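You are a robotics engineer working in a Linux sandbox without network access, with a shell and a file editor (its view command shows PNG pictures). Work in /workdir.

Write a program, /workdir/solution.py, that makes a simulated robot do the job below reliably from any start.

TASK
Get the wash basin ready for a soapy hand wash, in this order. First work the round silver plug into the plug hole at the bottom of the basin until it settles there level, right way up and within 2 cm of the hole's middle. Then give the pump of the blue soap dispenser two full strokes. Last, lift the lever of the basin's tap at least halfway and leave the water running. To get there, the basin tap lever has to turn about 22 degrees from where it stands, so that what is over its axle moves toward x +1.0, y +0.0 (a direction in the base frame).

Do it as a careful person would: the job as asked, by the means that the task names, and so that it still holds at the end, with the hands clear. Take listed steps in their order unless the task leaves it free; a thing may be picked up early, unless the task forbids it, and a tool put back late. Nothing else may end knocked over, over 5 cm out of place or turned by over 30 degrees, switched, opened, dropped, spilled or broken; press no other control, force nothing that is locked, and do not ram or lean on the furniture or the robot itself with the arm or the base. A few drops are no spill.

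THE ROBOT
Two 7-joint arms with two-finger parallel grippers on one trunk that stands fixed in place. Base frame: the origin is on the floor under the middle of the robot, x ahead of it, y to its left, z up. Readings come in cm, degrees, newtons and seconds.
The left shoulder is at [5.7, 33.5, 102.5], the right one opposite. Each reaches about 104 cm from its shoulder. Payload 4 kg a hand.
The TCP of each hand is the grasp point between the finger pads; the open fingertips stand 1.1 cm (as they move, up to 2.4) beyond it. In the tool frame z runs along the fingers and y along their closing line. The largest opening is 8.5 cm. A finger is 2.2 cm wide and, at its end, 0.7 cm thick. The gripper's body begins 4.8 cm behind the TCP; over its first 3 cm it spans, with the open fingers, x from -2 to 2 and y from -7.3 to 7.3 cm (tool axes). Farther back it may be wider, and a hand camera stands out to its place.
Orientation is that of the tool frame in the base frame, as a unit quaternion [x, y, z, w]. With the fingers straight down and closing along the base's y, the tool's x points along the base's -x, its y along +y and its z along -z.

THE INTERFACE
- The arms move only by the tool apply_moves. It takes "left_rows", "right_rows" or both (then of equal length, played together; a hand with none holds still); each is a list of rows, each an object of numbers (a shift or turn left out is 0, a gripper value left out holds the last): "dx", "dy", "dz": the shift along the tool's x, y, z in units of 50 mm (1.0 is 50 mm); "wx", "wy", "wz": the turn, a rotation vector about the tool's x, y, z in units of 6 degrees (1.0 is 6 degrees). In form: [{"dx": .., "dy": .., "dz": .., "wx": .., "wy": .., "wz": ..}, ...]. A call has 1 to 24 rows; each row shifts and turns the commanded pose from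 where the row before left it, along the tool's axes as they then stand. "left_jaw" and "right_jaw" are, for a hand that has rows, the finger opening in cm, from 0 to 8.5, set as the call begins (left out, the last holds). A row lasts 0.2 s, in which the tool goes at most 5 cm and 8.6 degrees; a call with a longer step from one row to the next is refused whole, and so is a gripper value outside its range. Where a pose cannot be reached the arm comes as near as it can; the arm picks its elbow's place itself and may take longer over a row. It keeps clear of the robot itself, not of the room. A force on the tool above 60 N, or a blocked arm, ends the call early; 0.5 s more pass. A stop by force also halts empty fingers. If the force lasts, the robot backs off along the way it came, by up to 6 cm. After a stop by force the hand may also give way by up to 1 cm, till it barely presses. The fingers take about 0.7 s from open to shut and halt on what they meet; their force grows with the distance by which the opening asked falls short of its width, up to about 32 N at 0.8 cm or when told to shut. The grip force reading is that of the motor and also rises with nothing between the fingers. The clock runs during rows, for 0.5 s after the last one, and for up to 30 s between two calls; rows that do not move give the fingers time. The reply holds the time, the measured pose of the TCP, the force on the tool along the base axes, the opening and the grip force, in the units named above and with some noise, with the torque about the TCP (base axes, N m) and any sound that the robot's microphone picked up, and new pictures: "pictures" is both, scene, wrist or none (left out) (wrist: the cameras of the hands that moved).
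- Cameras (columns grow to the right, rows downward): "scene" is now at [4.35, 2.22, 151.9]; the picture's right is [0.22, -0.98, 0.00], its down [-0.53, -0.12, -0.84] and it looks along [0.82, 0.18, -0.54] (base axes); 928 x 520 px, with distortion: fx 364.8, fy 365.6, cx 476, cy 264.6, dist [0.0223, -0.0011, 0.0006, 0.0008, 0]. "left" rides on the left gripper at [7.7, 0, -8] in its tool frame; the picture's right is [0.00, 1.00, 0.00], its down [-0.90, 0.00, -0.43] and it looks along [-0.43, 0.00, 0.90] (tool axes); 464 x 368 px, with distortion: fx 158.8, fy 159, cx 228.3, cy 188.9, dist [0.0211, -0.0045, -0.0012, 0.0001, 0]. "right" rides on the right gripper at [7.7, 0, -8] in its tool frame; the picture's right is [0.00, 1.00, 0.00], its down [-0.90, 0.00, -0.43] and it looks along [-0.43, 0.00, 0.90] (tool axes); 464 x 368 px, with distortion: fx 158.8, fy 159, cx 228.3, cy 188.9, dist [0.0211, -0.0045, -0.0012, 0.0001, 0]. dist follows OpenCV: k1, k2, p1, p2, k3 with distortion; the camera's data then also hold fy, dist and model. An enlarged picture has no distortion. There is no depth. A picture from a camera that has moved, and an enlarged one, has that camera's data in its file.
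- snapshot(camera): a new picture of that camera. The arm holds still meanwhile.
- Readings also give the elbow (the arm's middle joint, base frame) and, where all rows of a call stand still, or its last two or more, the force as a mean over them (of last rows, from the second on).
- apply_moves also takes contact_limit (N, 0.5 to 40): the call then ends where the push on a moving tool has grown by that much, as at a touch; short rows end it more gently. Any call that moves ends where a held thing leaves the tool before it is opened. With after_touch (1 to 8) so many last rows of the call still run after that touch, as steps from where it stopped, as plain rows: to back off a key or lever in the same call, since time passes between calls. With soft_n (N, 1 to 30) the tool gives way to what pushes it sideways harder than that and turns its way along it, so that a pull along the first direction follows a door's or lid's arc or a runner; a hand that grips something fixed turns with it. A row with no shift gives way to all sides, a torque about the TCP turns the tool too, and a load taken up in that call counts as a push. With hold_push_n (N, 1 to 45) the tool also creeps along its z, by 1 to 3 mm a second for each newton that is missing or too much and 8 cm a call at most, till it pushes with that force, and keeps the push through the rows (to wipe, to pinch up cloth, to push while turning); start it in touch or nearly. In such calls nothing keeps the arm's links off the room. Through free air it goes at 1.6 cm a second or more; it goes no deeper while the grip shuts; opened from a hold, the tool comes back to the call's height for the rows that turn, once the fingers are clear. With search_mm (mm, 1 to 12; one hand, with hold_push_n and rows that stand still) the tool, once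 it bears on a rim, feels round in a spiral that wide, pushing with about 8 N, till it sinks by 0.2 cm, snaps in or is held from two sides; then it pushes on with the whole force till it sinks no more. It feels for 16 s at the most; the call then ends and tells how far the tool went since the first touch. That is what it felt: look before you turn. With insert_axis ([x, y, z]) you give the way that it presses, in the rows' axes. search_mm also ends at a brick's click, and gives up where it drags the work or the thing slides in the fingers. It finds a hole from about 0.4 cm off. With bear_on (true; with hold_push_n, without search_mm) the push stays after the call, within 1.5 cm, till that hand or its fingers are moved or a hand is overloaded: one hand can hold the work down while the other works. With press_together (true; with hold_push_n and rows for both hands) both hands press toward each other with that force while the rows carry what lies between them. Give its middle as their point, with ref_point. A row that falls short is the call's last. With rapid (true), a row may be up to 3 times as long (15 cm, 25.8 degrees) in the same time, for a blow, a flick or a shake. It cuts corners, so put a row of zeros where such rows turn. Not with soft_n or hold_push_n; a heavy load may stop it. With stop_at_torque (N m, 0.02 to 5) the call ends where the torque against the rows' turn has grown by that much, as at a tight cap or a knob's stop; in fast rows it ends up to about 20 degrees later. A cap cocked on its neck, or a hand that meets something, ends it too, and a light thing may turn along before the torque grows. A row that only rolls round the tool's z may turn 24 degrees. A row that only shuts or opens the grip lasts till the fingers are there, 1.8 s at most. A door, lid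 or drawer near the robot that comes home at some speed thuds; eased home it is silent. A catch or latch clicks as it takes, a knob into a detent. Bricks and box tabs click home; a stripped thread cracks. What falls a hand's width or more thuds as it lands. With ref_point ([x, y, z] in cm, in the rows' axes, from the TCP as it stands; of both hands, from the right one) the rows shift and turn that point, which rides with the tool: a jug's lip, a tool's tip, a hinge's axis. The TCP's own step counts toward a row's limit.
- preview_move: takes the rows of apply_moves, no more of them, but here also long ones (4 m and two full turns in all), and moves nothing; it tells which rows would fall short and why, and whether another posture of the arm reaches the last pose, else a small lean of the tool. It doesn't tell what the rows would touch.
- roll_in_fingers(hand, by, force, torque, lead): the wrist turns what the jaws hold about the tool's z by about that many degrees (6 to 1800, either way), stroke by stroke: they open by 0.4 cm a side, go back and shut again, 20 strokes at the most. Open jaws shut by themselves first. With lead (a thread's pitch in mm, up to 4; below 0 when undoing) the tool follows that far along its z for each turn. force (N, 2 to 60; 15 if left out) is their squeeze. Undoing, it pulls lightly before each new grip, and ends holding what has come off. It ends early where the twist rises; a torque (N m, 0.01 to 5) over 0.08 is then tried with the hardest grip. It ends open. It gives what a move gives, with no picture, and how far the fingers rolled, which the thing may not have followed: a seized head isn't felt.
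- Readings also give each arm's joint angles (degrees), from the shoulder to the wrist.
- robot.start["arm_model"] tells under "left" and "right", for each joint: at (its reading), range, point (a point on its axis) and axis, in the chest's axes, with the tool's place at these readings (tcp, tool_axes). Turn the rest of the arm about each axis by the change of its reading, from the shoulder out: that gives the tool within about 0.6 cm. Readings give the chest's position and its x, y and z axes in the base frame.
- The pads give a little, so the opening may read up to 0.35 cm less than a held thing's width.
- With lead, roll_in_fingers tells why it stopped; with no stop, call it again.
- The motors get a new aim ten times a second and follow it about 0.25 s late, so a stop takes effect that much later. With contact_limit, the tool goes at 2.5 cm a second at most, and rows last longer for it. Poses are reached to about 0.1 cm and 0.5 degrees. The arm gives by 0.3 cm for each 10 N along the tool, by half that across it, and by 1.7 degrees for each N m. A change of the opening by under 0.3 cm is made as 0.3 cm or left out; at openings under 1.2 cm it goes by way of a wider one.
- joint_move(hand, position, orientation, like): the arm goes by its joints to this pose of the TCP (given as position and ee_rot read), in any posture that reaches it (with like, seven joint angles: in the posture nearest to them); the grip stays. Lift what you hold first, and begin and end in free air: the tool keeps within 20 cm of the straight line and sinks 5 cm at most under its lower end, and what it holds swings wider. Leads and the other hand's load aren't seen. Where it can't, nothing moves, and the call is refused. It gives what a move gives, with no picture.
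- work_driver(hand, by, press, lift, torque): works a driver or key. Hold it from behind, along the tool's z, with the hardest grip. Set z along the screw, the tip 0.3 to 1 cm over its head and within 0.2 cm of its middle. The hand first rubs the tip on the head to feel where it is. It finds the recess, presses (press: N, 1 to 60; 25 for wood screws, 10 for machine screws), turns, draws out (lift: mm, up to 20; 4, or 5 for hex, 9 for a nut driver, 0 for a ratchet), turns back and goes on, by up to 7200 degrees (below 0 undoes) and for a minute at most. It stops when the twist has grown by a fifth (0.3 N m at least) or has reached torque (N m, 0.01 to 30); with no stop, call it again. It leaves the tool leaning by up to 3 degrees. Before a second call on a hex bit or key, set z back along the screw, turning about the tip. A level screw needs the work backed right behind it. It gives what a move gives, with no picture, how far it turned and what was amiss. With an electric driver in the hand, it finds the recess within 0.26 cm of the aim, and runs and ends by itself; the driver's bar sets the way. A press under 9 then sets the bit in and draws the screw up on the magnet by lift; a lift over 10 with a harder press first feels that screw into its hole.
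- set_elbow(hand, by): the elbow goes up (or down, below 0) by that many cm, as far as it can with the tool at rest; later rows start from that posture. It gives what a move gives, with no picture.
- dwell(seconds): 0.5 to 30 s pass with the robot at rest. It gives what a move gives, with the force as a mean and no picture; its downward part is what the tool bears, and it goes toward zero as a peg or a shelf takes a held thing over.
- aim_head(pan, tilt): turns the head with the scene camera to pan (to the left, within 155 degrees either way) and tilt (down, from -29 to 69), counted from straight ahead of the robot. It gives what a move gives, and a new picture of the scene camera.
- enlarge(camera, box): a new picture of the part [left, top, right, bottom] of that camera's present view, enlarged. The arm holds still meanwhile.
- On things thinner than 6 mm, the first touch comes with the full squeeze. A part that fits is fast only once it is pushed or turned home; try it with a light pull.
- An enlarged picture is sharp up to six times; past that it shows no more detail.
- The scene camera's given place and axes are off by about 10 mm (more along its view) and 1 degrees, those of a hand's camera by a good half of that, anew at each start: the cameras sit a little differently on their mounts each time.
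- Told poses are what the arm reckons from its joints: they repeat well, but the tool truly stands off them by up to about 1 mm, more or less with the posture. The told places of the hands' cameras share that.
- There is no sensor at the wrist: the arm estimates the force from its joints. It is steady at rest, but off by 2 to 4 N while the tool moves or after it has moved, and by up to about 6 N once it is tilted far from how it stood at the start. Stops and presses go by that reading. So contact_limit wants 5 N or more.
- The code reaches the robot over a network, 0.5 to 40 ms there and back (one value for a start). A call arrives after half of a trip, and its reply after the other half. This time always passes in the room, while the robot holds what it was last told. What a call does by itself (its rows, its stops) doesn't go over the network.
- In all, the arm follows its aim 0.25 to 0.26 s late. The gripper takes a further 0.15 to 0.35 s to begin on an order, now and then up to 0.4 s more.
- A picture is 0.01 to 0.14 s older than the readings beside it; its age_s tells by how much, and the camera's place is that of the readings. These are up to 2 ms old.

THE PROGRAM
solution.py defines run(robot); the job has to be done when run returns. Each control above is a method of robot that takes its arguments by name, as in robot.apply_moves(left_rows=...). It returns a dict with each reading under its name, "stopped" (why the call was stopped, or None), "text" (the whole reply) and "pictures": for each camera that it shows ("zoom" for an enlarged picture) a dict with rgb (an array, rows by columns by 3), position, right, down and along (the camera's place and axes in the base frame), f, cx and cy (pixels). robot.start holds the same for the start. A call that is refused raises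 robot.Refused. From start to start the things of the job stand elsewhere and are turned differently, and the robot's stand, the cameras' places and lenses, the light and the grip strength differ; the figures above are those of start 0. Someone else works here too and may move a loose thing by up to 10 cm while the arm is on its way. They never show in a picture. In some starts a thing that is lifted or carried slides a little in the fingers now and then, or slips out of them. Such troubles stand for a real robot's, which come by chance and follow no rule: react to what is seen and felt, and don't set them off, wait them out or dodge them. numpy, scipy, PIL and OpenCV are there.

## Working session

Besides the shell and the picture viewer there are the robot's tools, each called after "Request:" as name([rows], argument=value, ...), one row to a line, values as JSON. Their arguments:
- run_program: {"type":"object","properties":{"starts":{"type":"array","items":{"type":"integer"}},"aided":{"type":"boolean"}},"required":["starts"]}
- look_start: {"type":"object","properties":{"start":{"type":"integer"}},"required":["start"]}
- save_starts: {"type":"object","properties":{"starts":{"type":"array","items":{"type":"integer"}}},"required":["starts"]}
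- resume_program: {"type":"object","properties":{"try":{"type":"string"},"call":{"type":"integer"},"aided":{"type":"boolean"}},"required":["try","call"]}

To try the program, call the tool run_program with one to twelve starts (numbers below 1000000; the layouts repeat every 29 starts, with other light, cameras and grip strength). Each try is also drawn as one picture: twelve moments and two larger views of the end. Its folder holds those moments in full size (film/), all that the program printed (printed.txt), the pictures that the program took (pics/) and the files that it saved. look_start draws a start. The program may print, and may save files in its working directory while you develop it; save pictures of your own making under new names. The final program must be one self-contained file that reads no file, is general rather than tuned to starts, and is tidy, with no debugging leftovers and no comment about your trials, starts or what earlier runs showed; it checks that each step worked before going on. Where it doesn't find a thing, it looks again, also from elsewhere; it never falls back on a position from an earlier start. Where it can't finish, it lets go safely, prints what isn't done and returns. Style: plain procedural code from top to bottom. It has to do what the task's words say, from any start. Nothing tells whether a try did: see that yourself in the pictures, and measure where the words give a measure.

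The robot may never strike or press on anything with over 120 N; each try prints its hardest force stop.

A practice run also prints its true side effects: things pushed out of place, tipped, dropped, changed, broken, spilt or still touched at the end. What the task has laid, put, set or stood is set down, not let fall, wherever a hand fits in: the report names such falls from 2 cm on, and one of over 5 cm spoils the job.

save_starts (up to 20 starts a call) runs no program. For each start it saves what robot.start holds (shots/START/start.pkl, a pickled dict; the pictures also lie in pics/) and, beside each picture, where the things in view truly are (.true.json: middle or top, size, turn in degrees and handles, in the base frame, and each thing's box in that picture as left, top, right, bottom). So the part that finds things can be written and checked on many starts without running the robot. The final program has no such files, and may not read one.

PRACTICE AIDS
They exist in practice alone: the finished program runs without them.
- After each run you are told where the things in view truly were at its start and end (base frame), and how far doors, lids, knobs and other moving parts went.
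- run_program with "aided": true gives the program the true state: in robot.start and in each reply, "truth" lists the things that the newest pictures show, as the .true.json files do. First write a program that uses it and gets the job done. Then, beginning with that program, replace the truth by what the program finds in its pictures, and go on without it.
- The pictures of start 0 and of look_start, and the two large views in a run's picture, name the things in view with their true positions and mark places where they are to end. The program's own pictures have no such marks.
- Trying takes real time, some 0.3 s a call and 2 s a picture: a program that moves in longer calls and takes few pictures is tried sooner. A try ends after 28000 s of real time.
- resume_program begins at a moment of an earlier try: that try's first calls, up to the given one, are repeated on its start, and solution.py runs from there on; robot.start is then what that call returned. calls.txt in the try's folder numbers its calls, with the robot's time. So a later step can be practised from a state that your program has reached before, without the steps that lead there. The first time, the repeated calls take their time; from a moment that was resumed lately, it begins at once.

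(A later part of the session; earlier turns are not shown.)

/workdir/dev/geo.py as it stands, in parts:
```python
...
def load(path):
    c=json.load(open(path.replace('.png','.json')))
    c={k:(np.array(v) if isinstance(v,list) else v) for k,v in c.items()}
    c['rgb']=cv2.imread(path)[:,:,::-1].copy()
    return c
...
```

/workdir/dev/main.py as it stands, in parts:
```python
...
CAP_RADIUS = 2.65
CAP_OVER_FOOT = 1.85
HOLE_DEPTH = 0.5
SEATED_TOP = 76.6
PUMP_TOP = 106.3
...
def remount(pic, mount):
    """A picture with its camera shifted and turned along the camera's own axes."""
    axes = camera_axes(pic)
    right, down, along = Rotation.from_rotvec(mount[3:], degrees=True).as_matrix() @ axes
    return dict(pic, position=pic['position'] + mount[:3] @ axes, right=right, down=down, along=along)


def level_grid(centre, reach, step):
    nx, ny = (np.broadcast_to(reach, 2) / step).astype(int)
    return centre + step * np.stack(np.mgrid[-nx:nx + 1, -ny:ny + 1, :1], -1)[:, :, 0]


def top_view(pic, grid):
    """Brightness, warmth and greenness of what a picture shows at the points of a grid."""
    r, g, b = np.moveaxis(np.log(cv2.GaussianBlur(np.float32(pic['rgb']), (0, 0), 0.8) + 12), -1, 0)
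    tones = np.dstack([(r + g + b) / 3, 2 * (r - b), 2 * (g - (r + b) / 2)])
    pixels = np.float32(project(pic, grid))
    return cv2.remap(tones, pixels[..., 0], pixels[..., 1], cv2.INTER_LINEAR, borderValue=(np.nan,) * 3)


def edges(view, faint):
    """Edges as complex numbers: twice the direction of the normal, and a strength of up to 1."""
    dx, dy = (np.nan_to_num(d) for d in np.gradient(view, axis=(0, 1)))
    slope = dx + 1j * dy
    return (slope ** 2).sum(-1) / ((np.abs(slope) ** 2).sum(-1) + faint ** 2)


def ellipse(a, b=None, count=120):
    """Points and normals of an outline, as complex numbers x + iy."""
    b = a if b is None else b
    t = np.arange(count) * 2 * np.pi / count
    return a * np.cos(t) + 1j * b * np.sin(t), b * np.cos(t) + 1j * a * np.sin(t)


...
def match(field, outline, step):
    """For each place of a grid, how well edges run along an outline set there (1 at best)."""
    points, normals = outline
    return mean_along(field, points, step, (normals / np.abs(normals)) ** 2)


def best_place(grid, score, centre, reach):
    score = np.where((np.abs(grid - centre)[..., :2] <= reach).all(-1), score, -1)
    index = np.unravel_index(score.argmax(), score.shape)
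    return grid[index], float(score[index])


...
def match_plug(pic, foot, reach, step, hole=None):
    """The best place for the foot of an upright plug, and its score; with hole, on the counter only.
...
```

Request:
resume_program(try="018_start30", call=31, aided=true)

```text
start 30: the program ran to its end; ended at 75 s after 10 calls; force stops 0; side effects: basin plug is still touched; picture: runs/019_start30/film.png
truly, at the start (base frame, cm): basin plug middle [80.5, 39.8, 89.0], turned 56.0 degrees; soap dispenser pump middle [97.2, -22.7, 105.7], slid to -0.0 (shut 0.0, open 1.4); basin tap lever middle [91.6, -5.5, 95.7], turned to -0.0 degrees (shut 0.0, open 28.0)
truly, at the end (base frame, cm): basin plug middle [77.4, -4.5, 75.5], turned 28.0 degrees; soap dispenser pump middle [97.2, -22.7, 105.7], slid to -0.0 (shut 0.0, open 1.4); basin tap lever middle [91.6, -5.5, 95.7], turned to -0.0 degrees (shut 0.0, open 28.0); soap dispenser middle [98.1, -23.2, 95.6], turned -120.0 degrees; mini rose water bottle middle [99.8, -30.8, 92.0], turned -110.0 degrees; mini rose water bottle cap middle [99.8, -30.8, 95.7], turned -110.0 degrees; vanity centre door middle [51.3, -4.5, 49.7], turned to 0.0 degrees (shut 0.0, open 88.0); vanity second door middle [59.4, 15.2, 49.7], turned to 0.0 degrees (shut 0.0, open 88.0); vanity fourth door middle [59.4, -24.2, 49.7], turned to 0.0 degrees (shut 0.0, open 88.0); hair spray can middle [98.3, -37.5, 97.9], turned -135.0 degrees
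truly, parts that move: soap dispenser pump slides from 0 (shut) to 14 (open) mm: -0 at the start, -0 to -0 on the way, -0 at the end; basin tap lever turns from 0 (shut) to 28 (open) degrees: -0 at the start, -0 to -0 on the way, -0 at the end; vanity first door turns from 0 (shut) to 88 (open) degrees: 0 at the start, 0 to 0 on the way, 0 at the end; vanity second door turns from 0 (shut) to 88 (open) degrees: 0 at the start, 0 to 0 on the way, 0 at the end; vanity centre door turns from 0 (shut) to 88 (open) degrees: 0 at the start, 0 to 0 on the way, 0 at the end; vanity fourth door turns from 0 (shut) to 88 (open) degrees: 0 at the start, 0 to 0 on the way, 0 at the end
 [76.35, -4.11, 78.7]
left_ee_rot: [0.905, -0.221, 0.353, 0.085]
left_ft_force: [-1.9, -0.5, 1.9]
left_wrist_torque: [0.2, 0.07, 0.19]
left_finger_gap: 0.0
left_grasp_force: 24.7
left_joint angles: [28.0, 59.7, 0.1, 75.1, 8.7, 2.6, -9.1]
left_elbow: [38.28, 16.41, 123.69]
right_position: [37.99, -38.0, 115.02]
right_ee_rot: [0.954, 0.001, 0.3, -0.002]
right_ft_force: [4.5, -0.8, -1.4]
right_wrist_torque: [0.07, 0.46, 0.16]
right_finger_gap: 8.52
right_grasp_force: 0.0
right_joint angles: [-3.2, -23.5, 8.9, 114.6, -4.7, 54.5, 14.2]
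right_elbow: [-10.7, -32.61, 141.11]
left joints allow a turn about the tool's z of: [240.0, -240.0]
chest position: [-0.01, -0.0, 102.48]
chest axes: [[1.0, 0.0, 0.0001], [0.0, 1.0, 0.0], [-0.0001, 0.0, 1.0]]
head pan, tilt: [-0.1, 38.1]
stopped in row 14 (left hand): the force on the tool changed by as much as was asked; the commanded po
57.1 l [76.26 -4.12 80.64] err [-0.09 -0.01 -0.06] 0.5 F [-0.5, -0.4, -0.9] gap 0.0 [27 58 -1 75  9  5 -9] 
59.5 l [76.37 -4.1  78.7 ] err [0.02 0.01 2.  ] 0.1 F [-1.3, -0.6, 0.6] gap 0.0 [28 60  0 75  9  3 -9] stopped in row 10 
  lim 5 tip [77.09 -4.47 76.19] 25.0
   truth [('basin plug', [77.3, -4.4, 75.5], 0, None)]
60.3 l [76.31 -4.08 80.66] err [-0.04  0.03 -0.04] 0.1 F [-0.9, 0.2, -1.2] gap 0.0 [28 58  0 75  9  5 -9] 
63.2 l [76.43 -4.17 78.71] err [ 0.08 -0.06  2.01] 0.6 F [0.4, 0.2, 0.6] gap 0.0 [28 60  0 76  8  2 -9] stopped in row 12 
  lim 10 tip [77.18 -4.55 76.21] 28.0
   truth [('basin plug', [77.3, -4.4, 75.5], 0, None)]
63.9 l [76.21 -4.03 80.46] err [-0.14  0.08 -0.24] 0.8 F [0.3, -0.3, -1.3] gap 0.0 [27 58 -1 75  9  5 -8] 
67.0 l [76.46 -4.13 78.69] err [ 0.11 -0.02  1.99] 0.4 F [-1.0, -0.2, 1.0] gap 0.0 [28 60  0 75  8  2 -9] stopped in row 13 
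  lim 14 tip [77.2  -4.51 76.18] 25.0
   truth [('basin plug', [77.3, -4.4, 75.5], 0, None)]
67.9 l [75.03 -4.15 80.64] err [-0.12 -0.04 -0.06] 0.3 F [-0.9, -0.6, 0.5] gap 0.0 [29 57  1 78  8  3 -9] 
70.8 l [75.14 -4.05 78.53] err [-0.01  0.06  1.83] 0.3 F [-1.8, -0.9, 1.2] gap 0.0 [29 59  2 78  8  0 -9] stopped in row 12 
  lim 10 tip [75.88 -4.41 76.02] 28.6
   truth [('basin plug', [77.4, -4.5, 75.5], 0, None)]
71.8 l [77.55 -4.06 80.65] err [ 0.    0.05 -0.05] 0.1 F [-1.2, -0.8, -0.4] gap 0.0 [27 59 -1 72  9  7 -8] 
74.8 l [77.59 -4.14 78.58] err [ 0.04 -0.03  1.88] 0.4 F [-1.3, -0.7, 0.5] gap 0.0 [26 61 -1 72  9  4 -8] stopped in row 12 
  lim 10 tip [78.31 -4.53 76.07] 28.1
   truth [('basin plug', [77.4, -4.5, 75.5], 0, None)]
```

```bash
cd /workdir && python3 - <<'EOF'
import json,glob
for s in range(29):
    f=sorted(glob.glob(f'shots/{s}/pics/*true.json'))
    seen={}
    for g in f:
        d=json.load(open(g))
        if isinstance(d,dict): d=d.get('things',d)
        for t in d:
            if isinstance(t,dict) and 'plug' in t.get('name',''): seen[t['name']]={k:v for k,v in t.items() if k not in('box','name')}
    print(s,seen)
EOF
sed -n 1,60p dev/e9.py; grep -n "tip" dev/e*.py | head -20
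```

```text
0 {'basin plug': {'centre': [86.3, 30.1, 89.0], 'size': [5.4, 5.4, 2.0], 'yaw': 100.0, 'tilt': 0, 'foot_top_z': [88.0, 90.0]}}
1 {'basin plug': {'centre': [80.5, 39.8, 89.0], 'size': [5.4, 5.4, 2.0], 'yaw': 56.0, 'tilt': 0, 'foot_top_z': [88.0, 90.0]}}
2 {'basin plug': {'centre': [98.2, 34.9, 89.0], 'size': [5.4, 5.4, 2.0], 'yaw': -43.0, 'tilt': 0, 'foot_top_z': [88.0, 90.0]}}
3 {'basin plug': {'centre': [88.7, 43.6, 89.0], 'size': [5.4, 5.4, 2.0], 'yaw': 23.0, 'tilt': 0, 'foot_top_z': [88.0, 90.0]}}
4 {'basin plug': {'centre': [82.4, 41.2, 89.0], 'size': [5.4, 5.4, 2.0], 'yaw': 17.0, 'tilt': 0, 'foot_top_z': [88.0, 90.0]}}
5 {'basin plug': {'centre': [85.3, 39.9, 89.0], 'size': [5.4, 5.4, 2.0], 'yaw': 133.0, 'tilt': 0, 'foot_top_z': [88.0, 90.0]}}
6 {'basin plug': {'centre': [91.3, 39.9, 89.0], 'size': [5.4, 5.4, 2.0], 'yaw': 169.0, 'tilt': 0, 'foot_top_z': [88.0, 90.0]}}
7 {'basin plug': {'centre': [92.5, 31.7, 89.0], 'size': [5.4, 5.4, 2.0], 'yaw': -93.0, 'tilt': 0, 'foot_top_z': [88.0, 90.0]}}
8 {'basin plug': {'centre': [81.4, 47.4, 89.0], 'size': [5.4, 5.4, 2.0], 'yaw': 143.0, 'tilt': 0, 'foot_top_z': [88.0, 90.0]}}
9 {'basin plug': {'centre': [75.2, 38.8, 89.0], 'size': [5.4, 5.4, 2.0], 'yaw': 111.0, 'tilt': 0, 'foot_top_z': [88.0, 90.0]}}
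10 {'basin plug': {'centre': [68.6, 38.1, 89.0], 'size': [5.4, 5.4, 2.0], 'yaw': -108.0, 'tilt': 0, 'foot_top_z': [88.0, 90.0]}}
11 {'basin plug': {'centre': [71.6, 36.6, 89.0], 'size': [5.4, 5.4, 2.0], 'yaw': 6.0, 'tilt': 0, 'foot_top_z': [88.0, 90.0]}}
12 {'basin plug': {'centre': [73.2, 28.4, 89.0], 'size': [5.4, 5.4, 2.0], 'yaw': -143.0, 'tilt': 0, 'foot_top_z': [88.0, 90.0]}}
13 {'basin plug': {'centre': [82.4, 42.3, 89.0], 'size': [5.4, 5.4, 2.0], 'yaw': 86.0, 'tilt': 0, 'foot_top_z': [88.0, 90.0]}}
14 {'basin plug': {'centre': [84.2, 31.7, 89.0], 'size': [5.4, 5.4, 2.0], 'yaw': -85.0, 'tilt': 0, 'foot_top_z': [88.0, 90.0]}}
15 {'basin plug': {'centre': [85.4, -2.4, 89.0], 'size': [5.4, 5.4, 2.0], 'yaw': -121.0, 'tilt': 0, 'foot_top_z': [88.0, 90.0]}}
16 {'basin plug': {'centre': [85.9, 41.1, 89.0], 'size': [5.4, 5.4, 2.0], 'yaw': 166.0, 'tilt': 0, 'foot_top_z': [88.0, 90.0]}}
17 {'basin plug': {'centre': [83.1, 40.1, 89.0], 'size': [5.4, 5.4, 2.0], 'yaw': -129.0, 'tilt': 0, 'foot_top_z': [88.0, 90.0]}}
18 {'basin plug': {'centre': [69.9, 49.4, 89.0], 'size': [5.4, 5.4, 2.0], 'yaw': 163.0, 'tilt': 0, 'foot_top_z': [88.0, 90.0]}}
19 {'basin plug': {'centre': [75.3, 38.6, 89.0], 'size': [5.4, 5.4, 2.0], 'yaw': -78.0, 'tilt': 0, 'foot_top_z': [88.0, 90.0]}}
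20 {'basin plug': {'centre': [75.1, 36.1, 89.0], 'size': [5.4, 5.4, 2.0], 'yaw': -20.0, 'tilt': 0, 'foot_top_z': [88.0, 90.0]}}
21 {'basin plug': {'centre': [91.4, 39.0, 89.0], 'size': [5.4, 5.4, 2.0], 'yaw': -148.0, 'tilt': 0, 'foot_top_z': [88.0, 90.0]}}
22 {'basin plug': {'centre': [92.2, 30.0, 89.0], 'size': [5.4, 5.4, 2.0], 'yaw': -5.0, 'tilt': 0, 'foot_top_z': [88.0, 90.0]}}
23 {'basin plug': {'centre': [88.7, 33.6, 89.0], 'size': [5.4, 5.4, 2.0], 'yaw': 13.0, 'tilt': 0, 'foot_top_z': [88.0, 90.0]}}
24 {'basin plug': {'centre': [84.3, -1.7, 89.0], 'size': [5.4, 5.4, 2.0], 'yaw': 107.0, 'tilt': 0, 'foot_top_z': [88.0, 90.0]}}
25 {'basin plug': {'centre': [79.1, 30.6, 89.0], 'size': [5.4, 5.4, 2.0], 'yaw': 19.0, 'tilt': 0, 'foot_top_z': [88.0, 90.0]}}
26 {'basin plug': {'centre': [77.5, 44.4, 89.0], 'size': [5.4, 5.4, 2.0], 'yaw': -76.0, 'tilt': 0, 'foot_top_z': [88.0, 90.0]}}
27 {'basin plug': {'centre': [101.2, 35.4, 89.0], 'size': [5.4, 5.4, 2.0], 'yaw': 177.0, 'tilt': 0, 'foot_top_z': [88.0, 90.0]}}
28 {'basin plug': {'centre': [85.3, 33.8, 89.0], 'size': [5.4, 5.4, 2.0], 'yaw': 69.0, 'tilt': 0, 'foot_top_z': [88.0, 90.0]}}
def run(robot):
    note(robot.start)
    h = 'right'
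    p, R = pose(h)
    tip = np.array([-1.1, 0, 2.4])
    U = p + R @ tip; U[2] = 106.3
    yaw = np.degrees(np.arctan2(R[1, 2], R[0, 2]))
    for tilt in (68, 50 if U[0] < 90 else 62):
        R = tool(tilt, yaw, 180)
        f = R[:, 2] * [1, 1, 0]; f /= np.linalg.norm(f)
        move(robot, h, U - R @ tip + [0, 0, 3], R)
        for lim in (24, 32, 40, 40):
            p, Q = pose(h)
            note(robot.apply_moves(right_rows=rows_to(p, Q, U - R @ tip + [0, 0, 1.], R) + [{}] * 2))
            r = note(robot.apply_moves(right_rows=[row(R, [0, 0, -.3])] * 9, contact_limit=5))
            p, Q = pose(h); t0 = p + Q @ tip; F0 = r['right_ft_force']
            d = np.array([0, 0, -11.]) - 0.5 * f
            r = note(robot.apply_moves(right_rows=[row(R, d / 16)] * 16 + [row(R, [0, 0, 3.])] * 3 + [{}] * 3, contact_limit=lim, after_touch=6))
            p, Q = pose(h); t1 = p + Q @ tip - [0, 0, 9]
            print(lim, (t0 - U).round(2), 'depth', (t1 - t0).round(2), 'turn', np.degrees(Rot.from_matrix(Q @ R.T).magnitude()).round(1), (r['stopped'] or '')[:60], [l[:18] for l in r['text'].split('\n') if l.startswith('a touch')])
    move(robot, h, U - R @ tip + [0, 0, 3], R, pictures='wrist'); tr(state, 'soap dispenser')
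dev/e11.py:12:        print('  lim', lim, 'tip', (q + Q @ T).round(2), r['left_grasp_force'])
dev/e2.py:36:    tip = R @ [-0.8, 0, 2.3]
dev/e2.py:37:    r = move(robot, 'right', U - tip + [0, 0, 1.5], R, jaw=0, pictures='wrist'); tr(r, 'soap')
dev/e2.py:39:        r = move(robot, 'right', U - tip + [0, 0, 0.6 - 0.3 * k], R, pictures='wrist'); tr(r, 'soap')
dev/e2.py:41:    r = move(robot, 'right', U - tip + [0, 0, 1.5], R, pictures='wrist'); tr(r, 'soap')
dev/e2.py:42:    r = move(robot, 'right', U - tip + [0, 0, -2.5], R, step=0.3, contact_limit=30, pictures='wrist'); tr(r, 'soap')
dev/e2.py:43:    r = move(robot, 'right', U - tip + [0, 0, 1.5], R, pictures='wrist'); tr(r, 'soap')
dev/e4.py:25:    tip = R @ [-0.8, 0, 2.3]
dev/e4.py:26:    r = move(robot, 'left', H - tip + [0, 0, 4], R)
dev/e4.py:28:    r = move(robot, 'left', H - tip + [0, 0, 1], R, step=0.3, contact_limit=6); brief(r, 'left')
dev/e4.py:37:    tip = R @ [-0.8, 0, 2.3]
dev/e4.py:39:        r = move(robot, 'right', U - tip + [0, 0, 1.5], R, jaw=0)
dev/e6.py:91:    tip = np.array([-1.1, 0, 2.4])
dev/e6.py:92:    pic = rec('pump_near', h, move(robot, h, U - R @ tip - 3 * f + [0, 0, 1.5], R, pictures='wrist'), h)
dev/e6.py:96:        r = move(robot, h, U - R @ tip + [0, 0, 1.5], R, jaw=0)
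dev/e6.py:98:        p, Q = pose(h); t0 = p + Q @ tip
dev/e6.py:101:        p, Q = pose(h); print('   pre', (p + Q @ tip - t0).round(2))
dev/e6.py:104:        p, Q = pose(h); t1 = p + Q @ tip - Q @ R.T @ [0, 0, 4.]
dev/e7.py:5:    tip = np.array([-1.1, 0, 2.4])
dev/e7.py:9:        move(robot, h, U - R @ tip + [0, 0, 3], R)
```

```bash
cd /workdir && ls runs/019_start30/pics runs/018_start30/pics | head -60; ls runs/013_start27/pics
```

```text
runs/018_start30/pics:
000_left.json
000_left.png
000_right.json
000_right.png
000_scene.json
000_scene.png
005_scene.json
005_scene.png
006_zoom.json
006_zoom.png
010_left.json
010_left.png
011_zoom.json
011_zoom.png
015_left.json
015_left.png
017_left.json
017_left.png
021_left.json
021_left.png
028_left.json
028_left.png
035_left.json
035_left.png
051_left.json
051_left.png
054_left.json
054_left.png
056_left.json
056_left.png
060_left.json
060_left.png
064_left.json
064_left.png
072_left.json
072_left.png
088_left.json
088_left.png
090_left.json
090_left.png
092_left.json
092_left.png
096_left.json
096_left.png
100_left.json
100_left.png
107_left.json
107_left.png
122_left.json
122_left.png
124_left.json
124_left.png
126_left.json
126_left.png
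130_left.json
130_left.png
134_left.json
134_left.png
141_left.json
033_zoom.json
033_zoom.png
034_left.json
034_left.png
040_left.json
040_left.png
042_zoom.json
042_zoom.png
046_left.json
046_left.png
048_zoom.json
048_zoom.png
```

```bash
cd /workdir && ls runs/019_start30 runs/019_start30/* | head -40; tail -32 runs/013_start27/solution.py; cat runs/013_start27/calls.txt | head -3
```

```text
runs/019_start30/calls.txt
runs/019_start30/film.png
runs/019_start30/printed.txt
runs/019_start30/solution.py

runs/019_start30:
calls.txt
film
film.png
pics
printed.txt
solution.py

runs/019_start30/film:
00_0s.png
01_8s.png
02_16s.png
03_22s.png
04_27s.png
05_32s.png
06_46s.png
07_52s.png
08_57s.png
09_63s.png
10_71s.png
11_75s.png

runs/019_start30/pics:
043_left.json
043_left.png
045_left.json
045_left.png
048_left.json
048_left.png
050_left.json
050_left.png
053_left.json
053_left.png

TR = {}
def tr(r, *names):
    for t in r.get('truth', []): TR[t['name']] = t
    print('   truth', [(t['name'], t['centre'], t.get('tilt'), t.get('now')) for t in r.get('truth', []) if any(n in t['name'] for n in names)])

def jaw(robot, h, w, n=4, **kw):
    r = note(robot.apply_moves(**{h + '_rows': [{}] * n, h + '_jaw': w}, **kw))
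    print(r['t'], 'jaw', w, r[h + '_finger_gap'], r[h + '_grasp_force'], 'F', r.get(h + '_mean force'), r[h + '_position'], r['stopped'])
    return r

def brief(r, h):
    print('   ', r['t'], r[h+'_position'], r[h+'_ee_rot'], 'F', r[h+'_ft_force'], (r['stopped'] or '')[:60], [l for l in r['text'].split('\n') if not l.startswith(('left','right','chest','head','t:','stopped'))])

def row(R, d, w=(0, 0, 0)):
    v = R.T @ np.array(d, float) / 5
    return {'dx': float(v[0]), 'dy': float(v[1]), 'dz': float(v[2]), 'wx': w[0] / 6, 'wy': w[1] / 6, 'wz': w[2] / 6}
def run(robot):
    note(robot.start)
    h = 'left'
    H = np.array([77.3, .5, 74.5])
    p, R = pose(h)
    tip = np.array([-1.1, 0, 2.4])
    tr(move(robot, h, p, R, pictures='wrist'), 'plug')
    note(robot.dwell(seconds=3))
    for off, lim in ((0, 5), (0, 10)):
        move(robot, h, H + [off, 0, 3.5] - R @ tip, R, jaw=0)
        jaw(robot, h, 0, 2)
        r = move(robot, h, H + [off, 0, 1] - R @ tip, R, step=0.3, contact_limit=lim)
        q, Q = pose(h); print('tip', (q + Q @ tip).round(2))
        tr(move(robot, h, p, R, jaw=7, pictures='wrist'), 'plug')
        robot.enlarge(camera=h, box=[180, 150, 280, 250])
1 7.6 s joint_move
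2 15.7 s joint_move
3 16.9 s aim_head
```

```bash
cd /workdir && python3 - <<'EOF'
from PIL import Image
fs=['runs/019_start30/pics/043_left.png','runs/019_start30/pics/050_left.png','runs/019_start30/pics/053_left.png','runs/013_start27/pics/040_left.png','runs/013_start27/pics/046_left.png','runs/018_start30/pics/028_left.png']
W=Image.new('RGB',(1500,900))
for i,f in enumerate(fs):
    im=Image.open(f); 
    W.paste(im.crop((130,130,330,310)).resize((500,450),Image.LANCZOS),((i%3)*500,(i//3)*450))
W.save('dev/v1.png')
EOF
```

```text
(no output)
```

View /workdir/dev/v1.png

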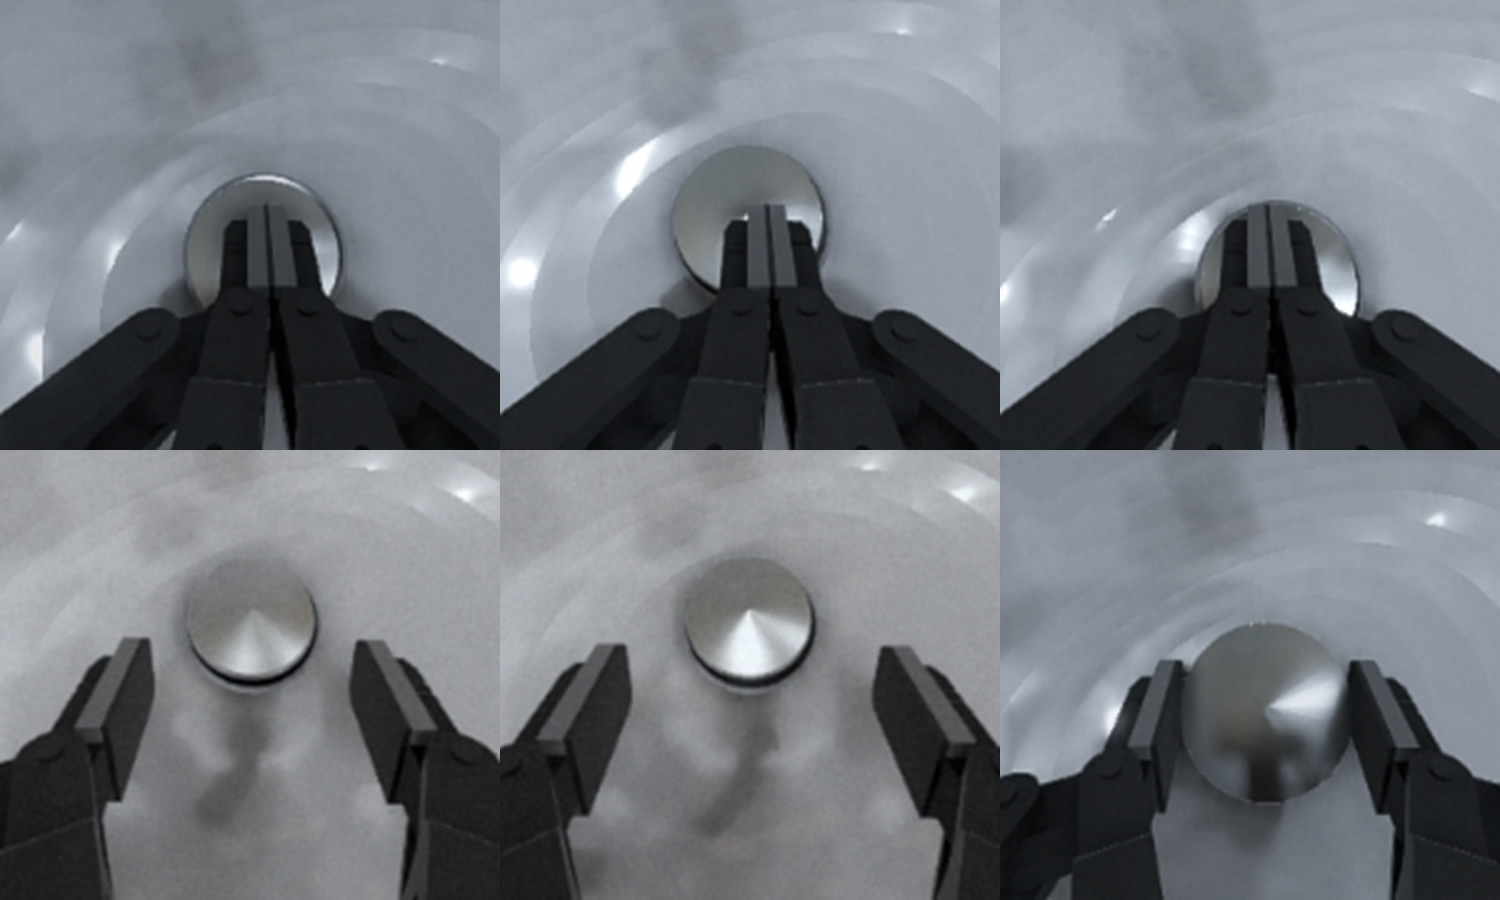

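```bash
cd /workdir && cat runs/018_start30/pics/028_left.json; cat > dev/t11.py <<'EOF'
import sys, json, numpy as np
sys.path.insert(0,'dev')
import main as M
from PIL import Image
def load(f):
    d=json.load(open(f.replace('.png','.json')))
    d=d.get('camera',d)
    p={k:(np.array(v) if isinstance(v,list) else v) for k,v in d.items()}
    p['rgb']=np.array(Image.open(f).convert('RGB'))
    return p
if __name__=='__main__':
    p=M.remount(load('runs/018_start30/pics/028_left.png'),np.array([-0.48,0.1,-0.23,-0.21,0.09,0.1]))
    for dz in np.arange(-2,1.1,0.25):
        f,s=M.match_plug(p,np.array([77.15,-4.5,77+dz]),2,0.05)
        print(round(dz,2),f.round(2),round(s,2))
EOF
python3 dev/t11.py
```

```text
{"position": [77.0, -4.26, 90.55], "right": [-0.4609, -0.8874, 0.0064], "down": [-0.8502, 0.4395, -0.29], "along": [0.2545, -0.1391, -0.957], "f": 158.8, "cx": 228.3, "cy": 188.9, "fy": 159.0, "dist": [0.0211, -0.0045, -0.0012, 0.0001, 0], "model": "radial", "age_s": 0.047}-2.0 [77.4 -4.8 75. ] 0.54
-1.75 [76.9  -4.45 75.25] 0.55
-1.5 [77.   -4.45 75.5 ] 0.57
-1.25 [77.1  -4.5  75.75] 0.72
-1.0 [77.1 -4.5 76. ] 0.84
-0.75 [77.15 -4.5  76.25] 0.86
-0.5 [77.15 -4.5  76.5 ] 0.78
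-0.25 [76.9  -4.5  76.75] 0.58
0.0 [76.9  -4.55 77.  ] 0.57
0.25 [77.25 -4.2  77.25] 0.56
0.5 [77.25 -4.15 77.5 ] 0.55
0.75 [76.8  -4.65 77.75] 0.52
1.0 [76.75 -4.65 78.  ] 0.44
```

```bash
cd /workdir && grep mount runs/018_start31/printed.txt; ls runs/018_start31/pics | head -30 | grep png | tr '\n' ' '; cat > dev/t12.py <<'EOF'
import sys; sys.path.insert(0,'dev')
from t11 import *
import re
for run,foot in (('018_start30',[80.5,39.8,88]),('018_start31',[98.2,34.9,88])):
    txt=open(f'runs/{run}/printed.txt').read()
    mount=np.array([float(x) for x in re.search(r'mount \[(.*?)\]',txt).group(1).split()])
    import glob
    fs=sorted(glob.glob(f'runs/{run}/pics/*_left.png'))[2:5]
    for f in fs:
        p=M.remount(load(f),mount)
        out=[]
        for h in (1.0,1.3,1.6,1.85):
            best=None
            for R in np.arange(2.3,2.9,0.05):
                c=np.array(foot,float)+[0,0,h]
                g=M.level_grid(c,4.2,0.05); fld=M.edges(M.top_view(p,g),0.015)
                pl,s=M.best_place(g,M.match(fld,M.ellipse(R),0.05),c,1)
                if best is None or s>best[0]: best=(s,R,pl-c)
            out.append(f'h{h}: s{best[0]:.2f} R{best[1]:.2f} {best[2][:2].round(2)}')
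        print(f[-12:],p['position'].round(1),' | '.join(out))
EOF
python3 dev/t12.py
```

```text
 mount [ 0.49  0.37 -1.07  0.25 -0.18  0.07] 0.63
000_left.png 000_right.png 000_scene.png 005_scene.png 006_zoom.png 010_left.png 011_zoom.png 015_left.png 017_left.png 020_left.png 028_left.png 035_left.png 052_left.png 054_left.png 056_left.png 015_left.png [ 73.9  41.  112.9] h1.0: s0.72 R2.65 [ 0.05 -0.2 ] | h1.3: s0.72 R2.60 [-0.05 -0.15] | h1.6: s0.72 R2.60 [-0.15 -0.15] | h1.85: s0.73 R2.55 [-0.2  -0.15]
017_left.png [ 78.1  40.2 105.8] h1.0: s0.75 R2.65 [ 0.1 -0.2] | h1.3: s0.75 R2.60 [ 0.05 -0.2 ] | h1.6: s0.75 R2.55 [ 0.   -0.15] | h1.85: s0.76 R2.55 [-0.05 -0.15]
021_left.png [ 80.3  40.1 101.7] h1.0: s0.82 R2.70 [ 0.05 -0.2 ] | h1.3: s0.83 R2.60 [ 0.05 -0.15] | h1.6: s0.84 R2.55 [ 0.05 -0.15] | h1.85: s0.84 R2.50 [ 0.05 -0.15]
015_left.png [ 89.1  36.  113.6] h1.0: s0.53 R2.65 [-0.05  0.  ] | h1.3: s0.53 R2.60 [-0.15  0.  ] | h1.6: s0.54 R2.60 [-0.25  0.  ] | h1.85: s0.54 R2.55 [-0.35  0.05]
017_left.png [ 95.   34.5 106.5] h1.0: s0.69 R2.70 [ 0.   -0.05] | h1.3: s0.69 R2.65 [-0.05 -0.05] | h1.6: s0.69 R2.60 [-0.1  -0.05] | h1.85: s0.70 R2.55 [-0.15 -0.05]
020_left.png [ 96.9  34.3 102.5] h1.0: s0.72 R2.65 [ 0.05 -0.05] | h1.3: s0.72 R2.60 [ 0.  -0.1] | h1.6: s0.72 R2.55 [ 0.  -0.1] | h1.85: s0.73 R2.50 [-0.05 -0.1 ]
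```

```bash
cd /workdir && cat dev/data.py && cat dev/t10.py && sed -i 's/^CAP_OVER_FOOT = 1.85/CAP_OVER_FOOT = 1.15/; s/^SEATED_TOP = 76.6/SEATED_TOP = 76.2/' dev/main.py && grep -n "CAP_OVER_FOOT =\|SEATED_TOP =" dev/main.py
```

```text
import pickle, glob, sys, numpy as np, cv2
sys.path.insert(0,'/workdir/dev')
import geo
def records(*tags):
    for f in sorted(glob.glob('/workdir/runs/*/data.pkl')):
        for d in pickle.load(open(f,'rb')):
            if d['tag'] in tags:
                d['run']=f.split('/')[-2]; yield d
def shots(cam='scene'):
    for s in range(29):
        st=pickle.load(open(f'/workdir/shots/{s}/start.pkl','rb'))
        yield dict(run=f'shot{s}',tag=cam,pic=st['pictures'][cam],truth=geo.truth(s),start=st)
def sheet(ims,out,cols=5,w=400):
    ims=[cv2.resize(i,None,fx=w/i.shape[1],fy=w/i.shape[1],interpolation=cv2.INTER_AREA if w<i.shape[1] else cv2.INTER_CUBIC) for i in ims]
    h=max(i.shape[0] for i in ims)
    ims=[cv2.copyMakeBorder(i,0,h-i.shape[0],0,w-i.shape[1],0) for i in ims]
    while len(ims)%cols: ims.append(ims[0]*0)
    cv2.imwrite('/workdir/pics/'+out,np.vstack([np.hstack(ims[i:i+cols]) for i in range(0,len(ims),cols)])[:,:,::-1])
np.set_printoptions(suppress=True,precision=2,linewidth=200)
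from data import *
from see import *
M=pickle.load(open('mounts.pkl','rb'))
def cam(d): return d['pic'] if not d.get('hand') else remount(d['pic'],M[d['run'],d['hand']])
for d in list(records('head','pump_far','pump_near'))+list(shots()):
    if 'soap dispenser' not in d['truth']: print(d['run'],'not in view', [(round(a),X.round()) for a,X in blue_blobs(cam(d))[:2]]); continue
    D=np.array(d['truth']['soap dispenser']['centre'])
    print(d['run'],d['tag'],[(round(a),(X-D)[:2].round(1)) for a,X in blue_blobs(cam(d)) if a>2 and abs(X-D).max()<90][:3])
for d in records('pump_far','pump_far_zoom','pump_near','pump_near_zoom','pump_after'):
    U=np.array(d['truth']['soap dispenser pump']['handles'][0])
    grid,a,b,c=pump_maps(cam(d),U,5,.05); S=a+np.clip(b,-1,.5)+.6*c
    X,s=best(grid,S); i=np.unravel_index(S.argmax(),S.shape); X2,s2=best(grid,S*(np.linalg.norm(grid-X,axis=-1)>1))
    print(d['run'],'%-14s'%d['tag'],(X-U)[:2],'S %.2f head %.2f white %.2f collar %.2f second %.2f'%(s,a[i],b[i],c[i],s2),(X2-U)[:2])
for d in records('tap','tap_zoom','tap_open','tap_open_zoom'):
    U=np.array(d['truth']['basin tap lever']['pivot'])
    grid,a,b,c=lever_maps(cam(d),U,2,.08); S=(a+.5*b+.5*c)*(np.abs(grid-U)[...,:2].max(-1)<2)
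    X,s=best(grid,S); i=np.unravel_index(S.argmax(),S.shape); X2,s2=best(grid,S*(np.linalg.norm(grid-X,axis=-1)>.8))
    print(d['run'],'%-14s'%d['tag'],(X-U)[:2],'S %.2f sides %.2f end %.2f cap %.2f second %.2f'%(s,a[i],b[i],c[i],s2),(X2-U)[:2])
24:CAP_OVER_FOOT = 1.15
26:SEATED_TOP = 76.2
```

```bash
cd /workdir && cp dev/main.py solution.py && echo ok
```

```text
ok
```

Request:
run_program(starts=[32,33,44])

```text
start 32: the program ran to its end; ended at 244 s after 162 calls; force stops 0; side effects: none; picture: runs/020_start32/film.png
truly, at the start (base frame, cm): basin plug middle [88.7, 43.6, 89.0], turned 23.0 degrees; soap dispenser pump middle [98.9, -16.0, 105.7], slid to -0.0 (shut 0.0, open 1.4); basin tap lever middle [91.6, 4.5, 95.7], turned to -0.0 degrees (shut 0.0, open 28.0)
truly, at the end (base frame, cm): basin plug middle [77.5, 5.5, 75.5], turned 16.0 degrees; soap dispenser pump middle [98.9, -16.0, 105.7], slid to -0.0 (shut 0.0, open 1.4); basin tap lever middle [91.6, 4.5, 95.7], turned to -0.0 degrees (shut 0.0, open 28.0)
truly, parts that move: soap dispenser pump slides from 0 (shut) to 14 (open) mm: -0 at the start, -0 to -0 on the way, -0 at the end; basin tap lever turns from 0 (shut) to 28 (open) degrees: -0 at the start, -0 to -0 on the way, -0 at the end; vanity first door turns from 0 (shut) to 88 (open) degrees: 0 at the start, 0 to 0 on the way, 0 at the end; vanity second door turns from 0 (shut) to 88 (open) degrees: 0 at the start, 0 to 0 on the way, 0 at the end; vanity centre door turns from 0 (shut) to 88 (open) degrees: 0 at the start, 0 to 0 on the way, 0 at the end; vanity fourth door turns from 0 (shut) to 88 (open) degrees: 0 at the start, 0 to 0 on the way, 0 at the end
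 basin [77.   5.5 88.7] 0.73
 spot [90.6 45.2 88. ] 0.99
 dispenser [100.92725857 -16.99025334 106.3       ] 51
 mount [-0.17  0.15  0.17  0.02 -0.23 -0.57] 0.34
 hole [77.55  5.45 75.  ] 0.88
 plug 0 42 [88.97 43.55 88.  ] 0.95 [-8.06  0.02 11.15]
 plug 1 42 [81.21 55.55 88.  ] 0.43 [-1.98 -0.04  3.94]
 plug 0 42 [80.65 48.03 88.  ] 0.63 [-8.01 -0.06 11.05]
 plug 1 42 [80.81 48.11 88.  ] 0.92 [-2.01  0.    3.95]
 plug 2 42 [80.73 48.11 88.  ] 0.84 [ 0.08  0.05 -0.02]
 held [-0.15  0.    0.3 ] 0.81 5.24
 down [ 0.19 -0.03  0.22]
 in basin [ 0.16 -0.08  0.  ] 0.93
 press 14 [77.91  5.09 76.68]
 press 24 [78.14  5.08 76.59]
 press 34 [78.38  5.1  76.52]
 in basin [ 0.24 -0.32 -0.5 ] 0.97
 plug 0 42 [77.87  5.21 74.5 ] 0.87 [-7.97  0.03 10.96]
 plug 1 42 [77.71  5.21 74.5 ] 0.93 [-1.99 -0.04  3.94]
 plug 2 42 [77.63  5.29 74.5 ] 0.82 [0.02 0.   0.11]
 held [0.1 0.  0.3] 0.78 5.32
 down [ 0.06 -0.04  0.02]
 in basin [ 0.32 -0.08 -0.5 ] 0.94
 press 14 [77.93  5.27 76.58]
 press 24 [78.17  5.25 76.55]
 press 34 [78.56  5.1  76.49]
 in basin [ 0.08 -0.16  0.  ] 0.92
 plug 0 42 [77.79  5.37 75.  ] 0.86 [-8.03  0.05 11.  ]
 plug 1 42 [77.63  5.37 75.  ] 1.02 [-2.01 -0.04  3.98]
 plug 2 42 [77.71  5.53 75.  ] 0.89 [-0.04  0.07 -0.03]
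 held [ 0.05  0.   -0.15] 0.72 5.32
 down [-0.  -0.1  0.5]
 in basin [0.16 0.   0.  ] 0.95
 press 14 [77.81  5.37 76.61]
 press 24 [78.03  5.36 76.57]
 press 34 [78.18  5.21 76.54]
 in basin [ 0.24 -0.16 -0.5 ] 0.96
 plug 0 42 [77.79  5.29 74.5 ] 0.9 [-7.96  0.05 11.02]
 plug 1 42 [77.63  5.37 74.5 ] 0.98 [-2.04 -0.01  3.97]
 plug 2 42 [77.63  5.37 74.5 ] 0.85 [ 0.02 -0.01  0.13]
 held [ 0.05 -0.05  0.3 ] 0.72 5.32
 down [ 0.05 -0.    0.01]
 in basin [ 0.08 -0.08  0.  ] 0.95
 press 14 [77.85  5.3  76.59]
 press 24 [77.57  5.39 76.6 ]
 press 34 [77.59  5.36 76.59]
 in basin [ 0.48 -0.08  0.  ] 0.94
 plug 0 42 [78.03  5.37 75.  ] 0.91 [-8.04 -0.04 10.99]
 plug 1 42 [77.95  5.37 75.  ] 0.99 [-2.    0.06  3.94]
 plug 2 42 [77.95  5.37 75.  ] 0.86 [ 0.    0.03 -0.04]
 held [ 0.05  0.   -0.15] 0.78 5.32
 down [0.03 0.04 0.5 ]
 in basin [ 0.24  0.   -0.5 ] 0.97
 press 14 [78.18  5.29 76.54]
 press 24 [78.32  5.24 76.52]
 press 34 [78.31  5.22 76.53]
 in basin [ 0.24  0.   -0.5 ] 0.94
Not done: seating the plug, two strokes of the soap pump, opening the tap

start 33: the program ran to its end; ended at 147 s after 92 calls; force stops 0; side effects: none; picture: runs/020_start33/film.png
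truly, at the start (base frame, cm): basin plug middle [82.4, 41.2, 89.0], turned 17.0 degrees; soap dispenser pump middle [98.9, -15.2, 105.7], slid to -0.0 (shut 0.0, open 1.4); basin tap lever middle [91.6, -0.5, 95.7], turned to -0.0 degrees (shut 0.0, open 28.0)
truly, at the end (base frame, cm): basin plug middle [77.6, 0.4, 75.5], turned -8.0 degrees; soap dispenser pump middle [98.9, -15.2, 105.7], slid to -0.0 (shut 0.0, open 1.4); basin tap lever middle [92.2, -0.5, 96.5], turned to 28.0 degrees (shut 0.0, open 28.0)
truly, parts that move: soap dispenser pump slides from 0 (shut) to 14 (open) mm: -0 at the start, -0 to -0 on the way, -0 at the end; basin tap lever turns from 0 (shut) to 28 (open) degrees: -0 at the start, -0 to 28 on the way, 28 at the end; vanity first door turns from 0 (shut) to 88 (open) degrees: 0 at the start, 0 to 0 on the way, 0 at the end; vanity second door turns from 0 (shut) to 88 (open) degrees: 0 at the start, 0 to 0 on the way, 0 at the end; vanity centre door turns from 0 (shut) to 88 (open) degrees: 0 at the start, 0 to 0 on the way, 0 at the end; vanity fourth door turns from 0 (shut) to 88 (open) degrees: 0 at the start, 0 to 0 on the way, 0 at the end; shower gel flip cap turns from 0 (shut) to 130 (open) degrees: -0 at the start, -0 to -0 on the way, -0 at the end; shampoo flip cap turns from 0 (shut) to 130 (open) degrees: -0 at the start, -0 to -0 on the way, -0 at the end
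 basin [75.   2.  88.7] 1.1
 spot [82.8 43.6 88. ] 0.95
 dispenser [ 97.52071154 -14.3439145  106.3       ] 43
 mount [ 0.74 -0.47 -0.52  0.01 -0.3  -0.46] 0.32
 hole [77.45  0.45 75.  ] 0.99
 plug 0 42 [82.62 41.14 88.  ] 0.92 [-8.11  0.07 10.89]
 plug 1 42 [82.54 41.14 88.  ] 1.0 [-1.93 -0.08  3.98]
 plug 2 42 [82.46 41.14 88.  ] 0.98 [-0.02 -0.05 -0.02]
 held [0.05 0.   0.15] 0.74 5.36
 down [-0.   -0.02  0.06]
 in basin [ 0.24 -0.08 -0.5 ] 1.05
 press 14 [77.75  0.31 76.45]
 press 24 [77.9   0.24 76.43]
 press 34 [78.44  0.1  76.36]
 in basin [ 0.32 -0.08 -0.5 ] 1.02
 mount [-0.7  -0.58  1.13  0.13 -0.04 -0.21] 0.41
 dispenser [100.11488381 -15.67611153 106.3       ] 30
 pump [ 99.71 -15.78 106.3 ] 1.69
 pump [ 99.76 -15.73 106.3 ] 1.87
 pump [ 99.81 -15.68 106.3 ] 1.81
 touch True [ 0.02 -0.01  0.03]
 stroke 1.62 ['a touch in row 13;'] None
 dispenser [100.22671594 -15.6185893  106.3       ] 30
 pump [ 99.73 -15.77 106.3 ] 1.72
 pump [ 99.78 -15.72 106.3 ] 1.87
 pump [ 99.83 -15.72 106.3 ] 1.84
 touch True [0.09 0.04 0.03]
 stroke 1.69 ['a touch in row 14;'] None
 lever [93.57 -0.55 96.7 ] 1.28
 pinch 2.2 [-0.02  0.01 -0.05]
 swing 8 3.5 [-5.3, -1.1, -5.9]
 swing 16 13.7 [-5.2, 0.3, -9.1]
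 swing 22 21.8 [-6.1, -1.3, -8.0]
 swing 26 24.3 [-9.4, -0.1, -7.6]
 lever [91.81 -0.95 96.7 ] 0.59
The basin is ready.

start 44: the program ran to its end; ended at 292 s after 202 calls; force stops 0; side effects: none; picture: runs/020_start44/film.png
truly, at the start (base frame, cm): basin plug middle [85.4, -2.4, 89.0], turned -121.0 degrees; soap dispenser pump middle [83.9, -61.5, 105.7], slid to -0.0 (shut 0.0, open 1.4); basin tap lever middle [76.6, -45.5, 95.7], turned to -0.0 degrees (shut 0.0, open 28.0)
truly, at the end (base frame, cm): soap dispenser pump middle [83.9, -61.5, 105.7], slid to -0.0 (shut 0.0, open 1.4); basin tap lever middle [77.2, -45.5, 96.5], turned to 28.0 degrees (shut 0.0, open 28.0)
truly, parts that move: soap dispenser pump slides from 0 (shut) to 14 (open) mm: -0 at the start, -0 to -0 on the way, -0 at the end; basin tap lever turns from 0 (shut) to 28 (open) degrees: -0 at the start, -0 to 28 on the way, 28 at the end; shower gel flip cap turns from 0 (shut) to 130 (open) degrees: -0 at the start, -0 to -0 on the way, -0 at the end; vanity second door turns from 0 (shut) to 88 (open) degrees: 0 at the start, 0 to 0 on the way, 0 at the end; vanity centre door turns from 0 (shut) to 88 (open) degrees: 0 at the start, 0 to 0 on the way, 0 at the end; shampoo flip cap turns from 0 (shut) to 130 (open) degrees: -0 at the start, -0 to -0 on the way, -0 at the end
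  0.04]
 in basin [0.08 0.   0.  ] 0.86
 press 14 [ 62.37 -44.69  76.5 ]
 press 24 [ 62.27 -44.57  76.51]
 press 34 [ 62.34 -44.56  76.5 ]
 in basin [0.   0.08 0.  ] 0.99
 plug 0 42 [ 61.96 -44.44  75.  ] 0.88 [-8.04  0.05 11.03]
 plug 1 42 [ 61.88 -44.52  75.  ] 0.85 [-1.95  0.07  3.93]
 plug 2 42 [ 62.04 -44.6   75.  ] 0.84 [-0.05  0.01  0.01]
 held [ 0.25  0.   -0.3 ] 0.77 5.28
 down [-0.23 -0.    0.5 ]
 in basin [0.   0.08 0.  ] 0.97
 press 14 [ 62.15 -44.52  76.5 ]
 press 24 [ 62.21 -44.54  76.47]
 press 34 [ 62.29 -44.53  76.49]
 in basin [ 0.24  0.   -0.5 ] 0.93
 plug 0 42 [ 62.36 -44.6   74.5 ] 0.88 [-8.   -0.09 11.01]
 plug 1 42 [ 62.36 -44.6   74.5 ] 0.97 [-1.97  0.08  3.92]
 plug 2 42 [ 62.44 -44.68  74.5 ] 0.82 [-0.01  0.02  0.03]
 held [0.   0.   0.15] 0.72 5.28
 down [0.08 0.01 0.01]
 in basin [0.   0.08 0.  ] 0.93
 press 14 [ 62.23 -44.59  76.5 ]
 press 24 [ 62.13 -44.51  76.48]
 press 34 [ 62.26 -44.57  76.48]
 in basin [ 0.16  0.08 -0.5 ] 0.96
 plug 0 42 [ 62.28 -44.52  74.5 ] 0.89 [-8.040e+00 -1.000e-02  1.101e+01]
 plug 1 42 [ 62.36 -44.6   74.5 ] 0.92 [-1.91 -0.01  3.95]
 plug 2 42 [ 62.28 -44.6   74.5 ] 0.82 [ 0.04 -0.02 -0.01]
 held [0.1  0.   0.15] 0.76 5.28
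 down [-0.08 -0.01  0.01]
 in basin [0.   0.08 0.  ] 0.97
 press 14 [ 62.24 -44.57  76.53]
 press 24 [ 62.15 -44.52  76.47]
 press 34 [ 62.16 -44.54  76.49]
 in basin [ 0.16  0.   -0.5 ] 0.94
 plug 0 42 [ 62.28 -44.6   74.5 ] 0.88 [-7.95  0.02 10.96]
 plug 1 42 [ 62.36 -44.6   74.5 ] 0.95 [-2.04  0.07  3.95]
 plug 2 42 [ 62.36 -44.6   74.5 ] 0.8 [-0.06  0.02  0.04]
 held [0.   0.05 0.15] 0.74 5.28
 down [ 0.02 -0.07 -0.03]
 in basin [0. 0. 0.] 0.97
 press 14 [ 62.24 -44.54  76.51]
 press 24 [ 62.21 -44.66  76.48]
 press 34 [ 62.24 -44.63  76.44]
 in basin [ 0.32 -0.08 -0.5 ] 0.91
 dispenser [ 84.69452073 -62.14671432 106.3       ] 32
 pump [ 84.39 -62.05 106.3 ] 1.55
 pump [ 84.64 -62.15 106.3 ] 1.71
 pump [ 84.74 -62.2  106.3 ] 1.68
 touch True [0.03 0.03 0.03]
 stroke 1.64 ['a touch in row 11;'] None
 dispenser [ 84.71690079 -62.19385813 106.3       ] 32
 pump [ 84.37 -62.04 106.3 ] 1.5
 pump [ 84.67 -62.14 106.3 ] 1.67
 pump [ 84.72 -62.19 106.3 ] 1.68
 touch True [-0.04 -0.05  0.03]
 stroke 1.66 ['a touch in row 11;'] None
 lever [ 78.24 -45.6   96.7 ] 1.48
 pinch 2.2 [-0.04 -0.06 -0.  ]
 swing 8 2.7 [-5.7, -2.9, -5.4]
 swing 16 13.7 [-5.9, -3.3, -9.8]
 swing 22 21.3 [-8.7, -1.9, -9.1]
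 swing 26 25.2 [-10.2, -2.6, -11.1]
 lever [ 79.28 -44.8   96.7 ] 0.62
The basin is ready.
```

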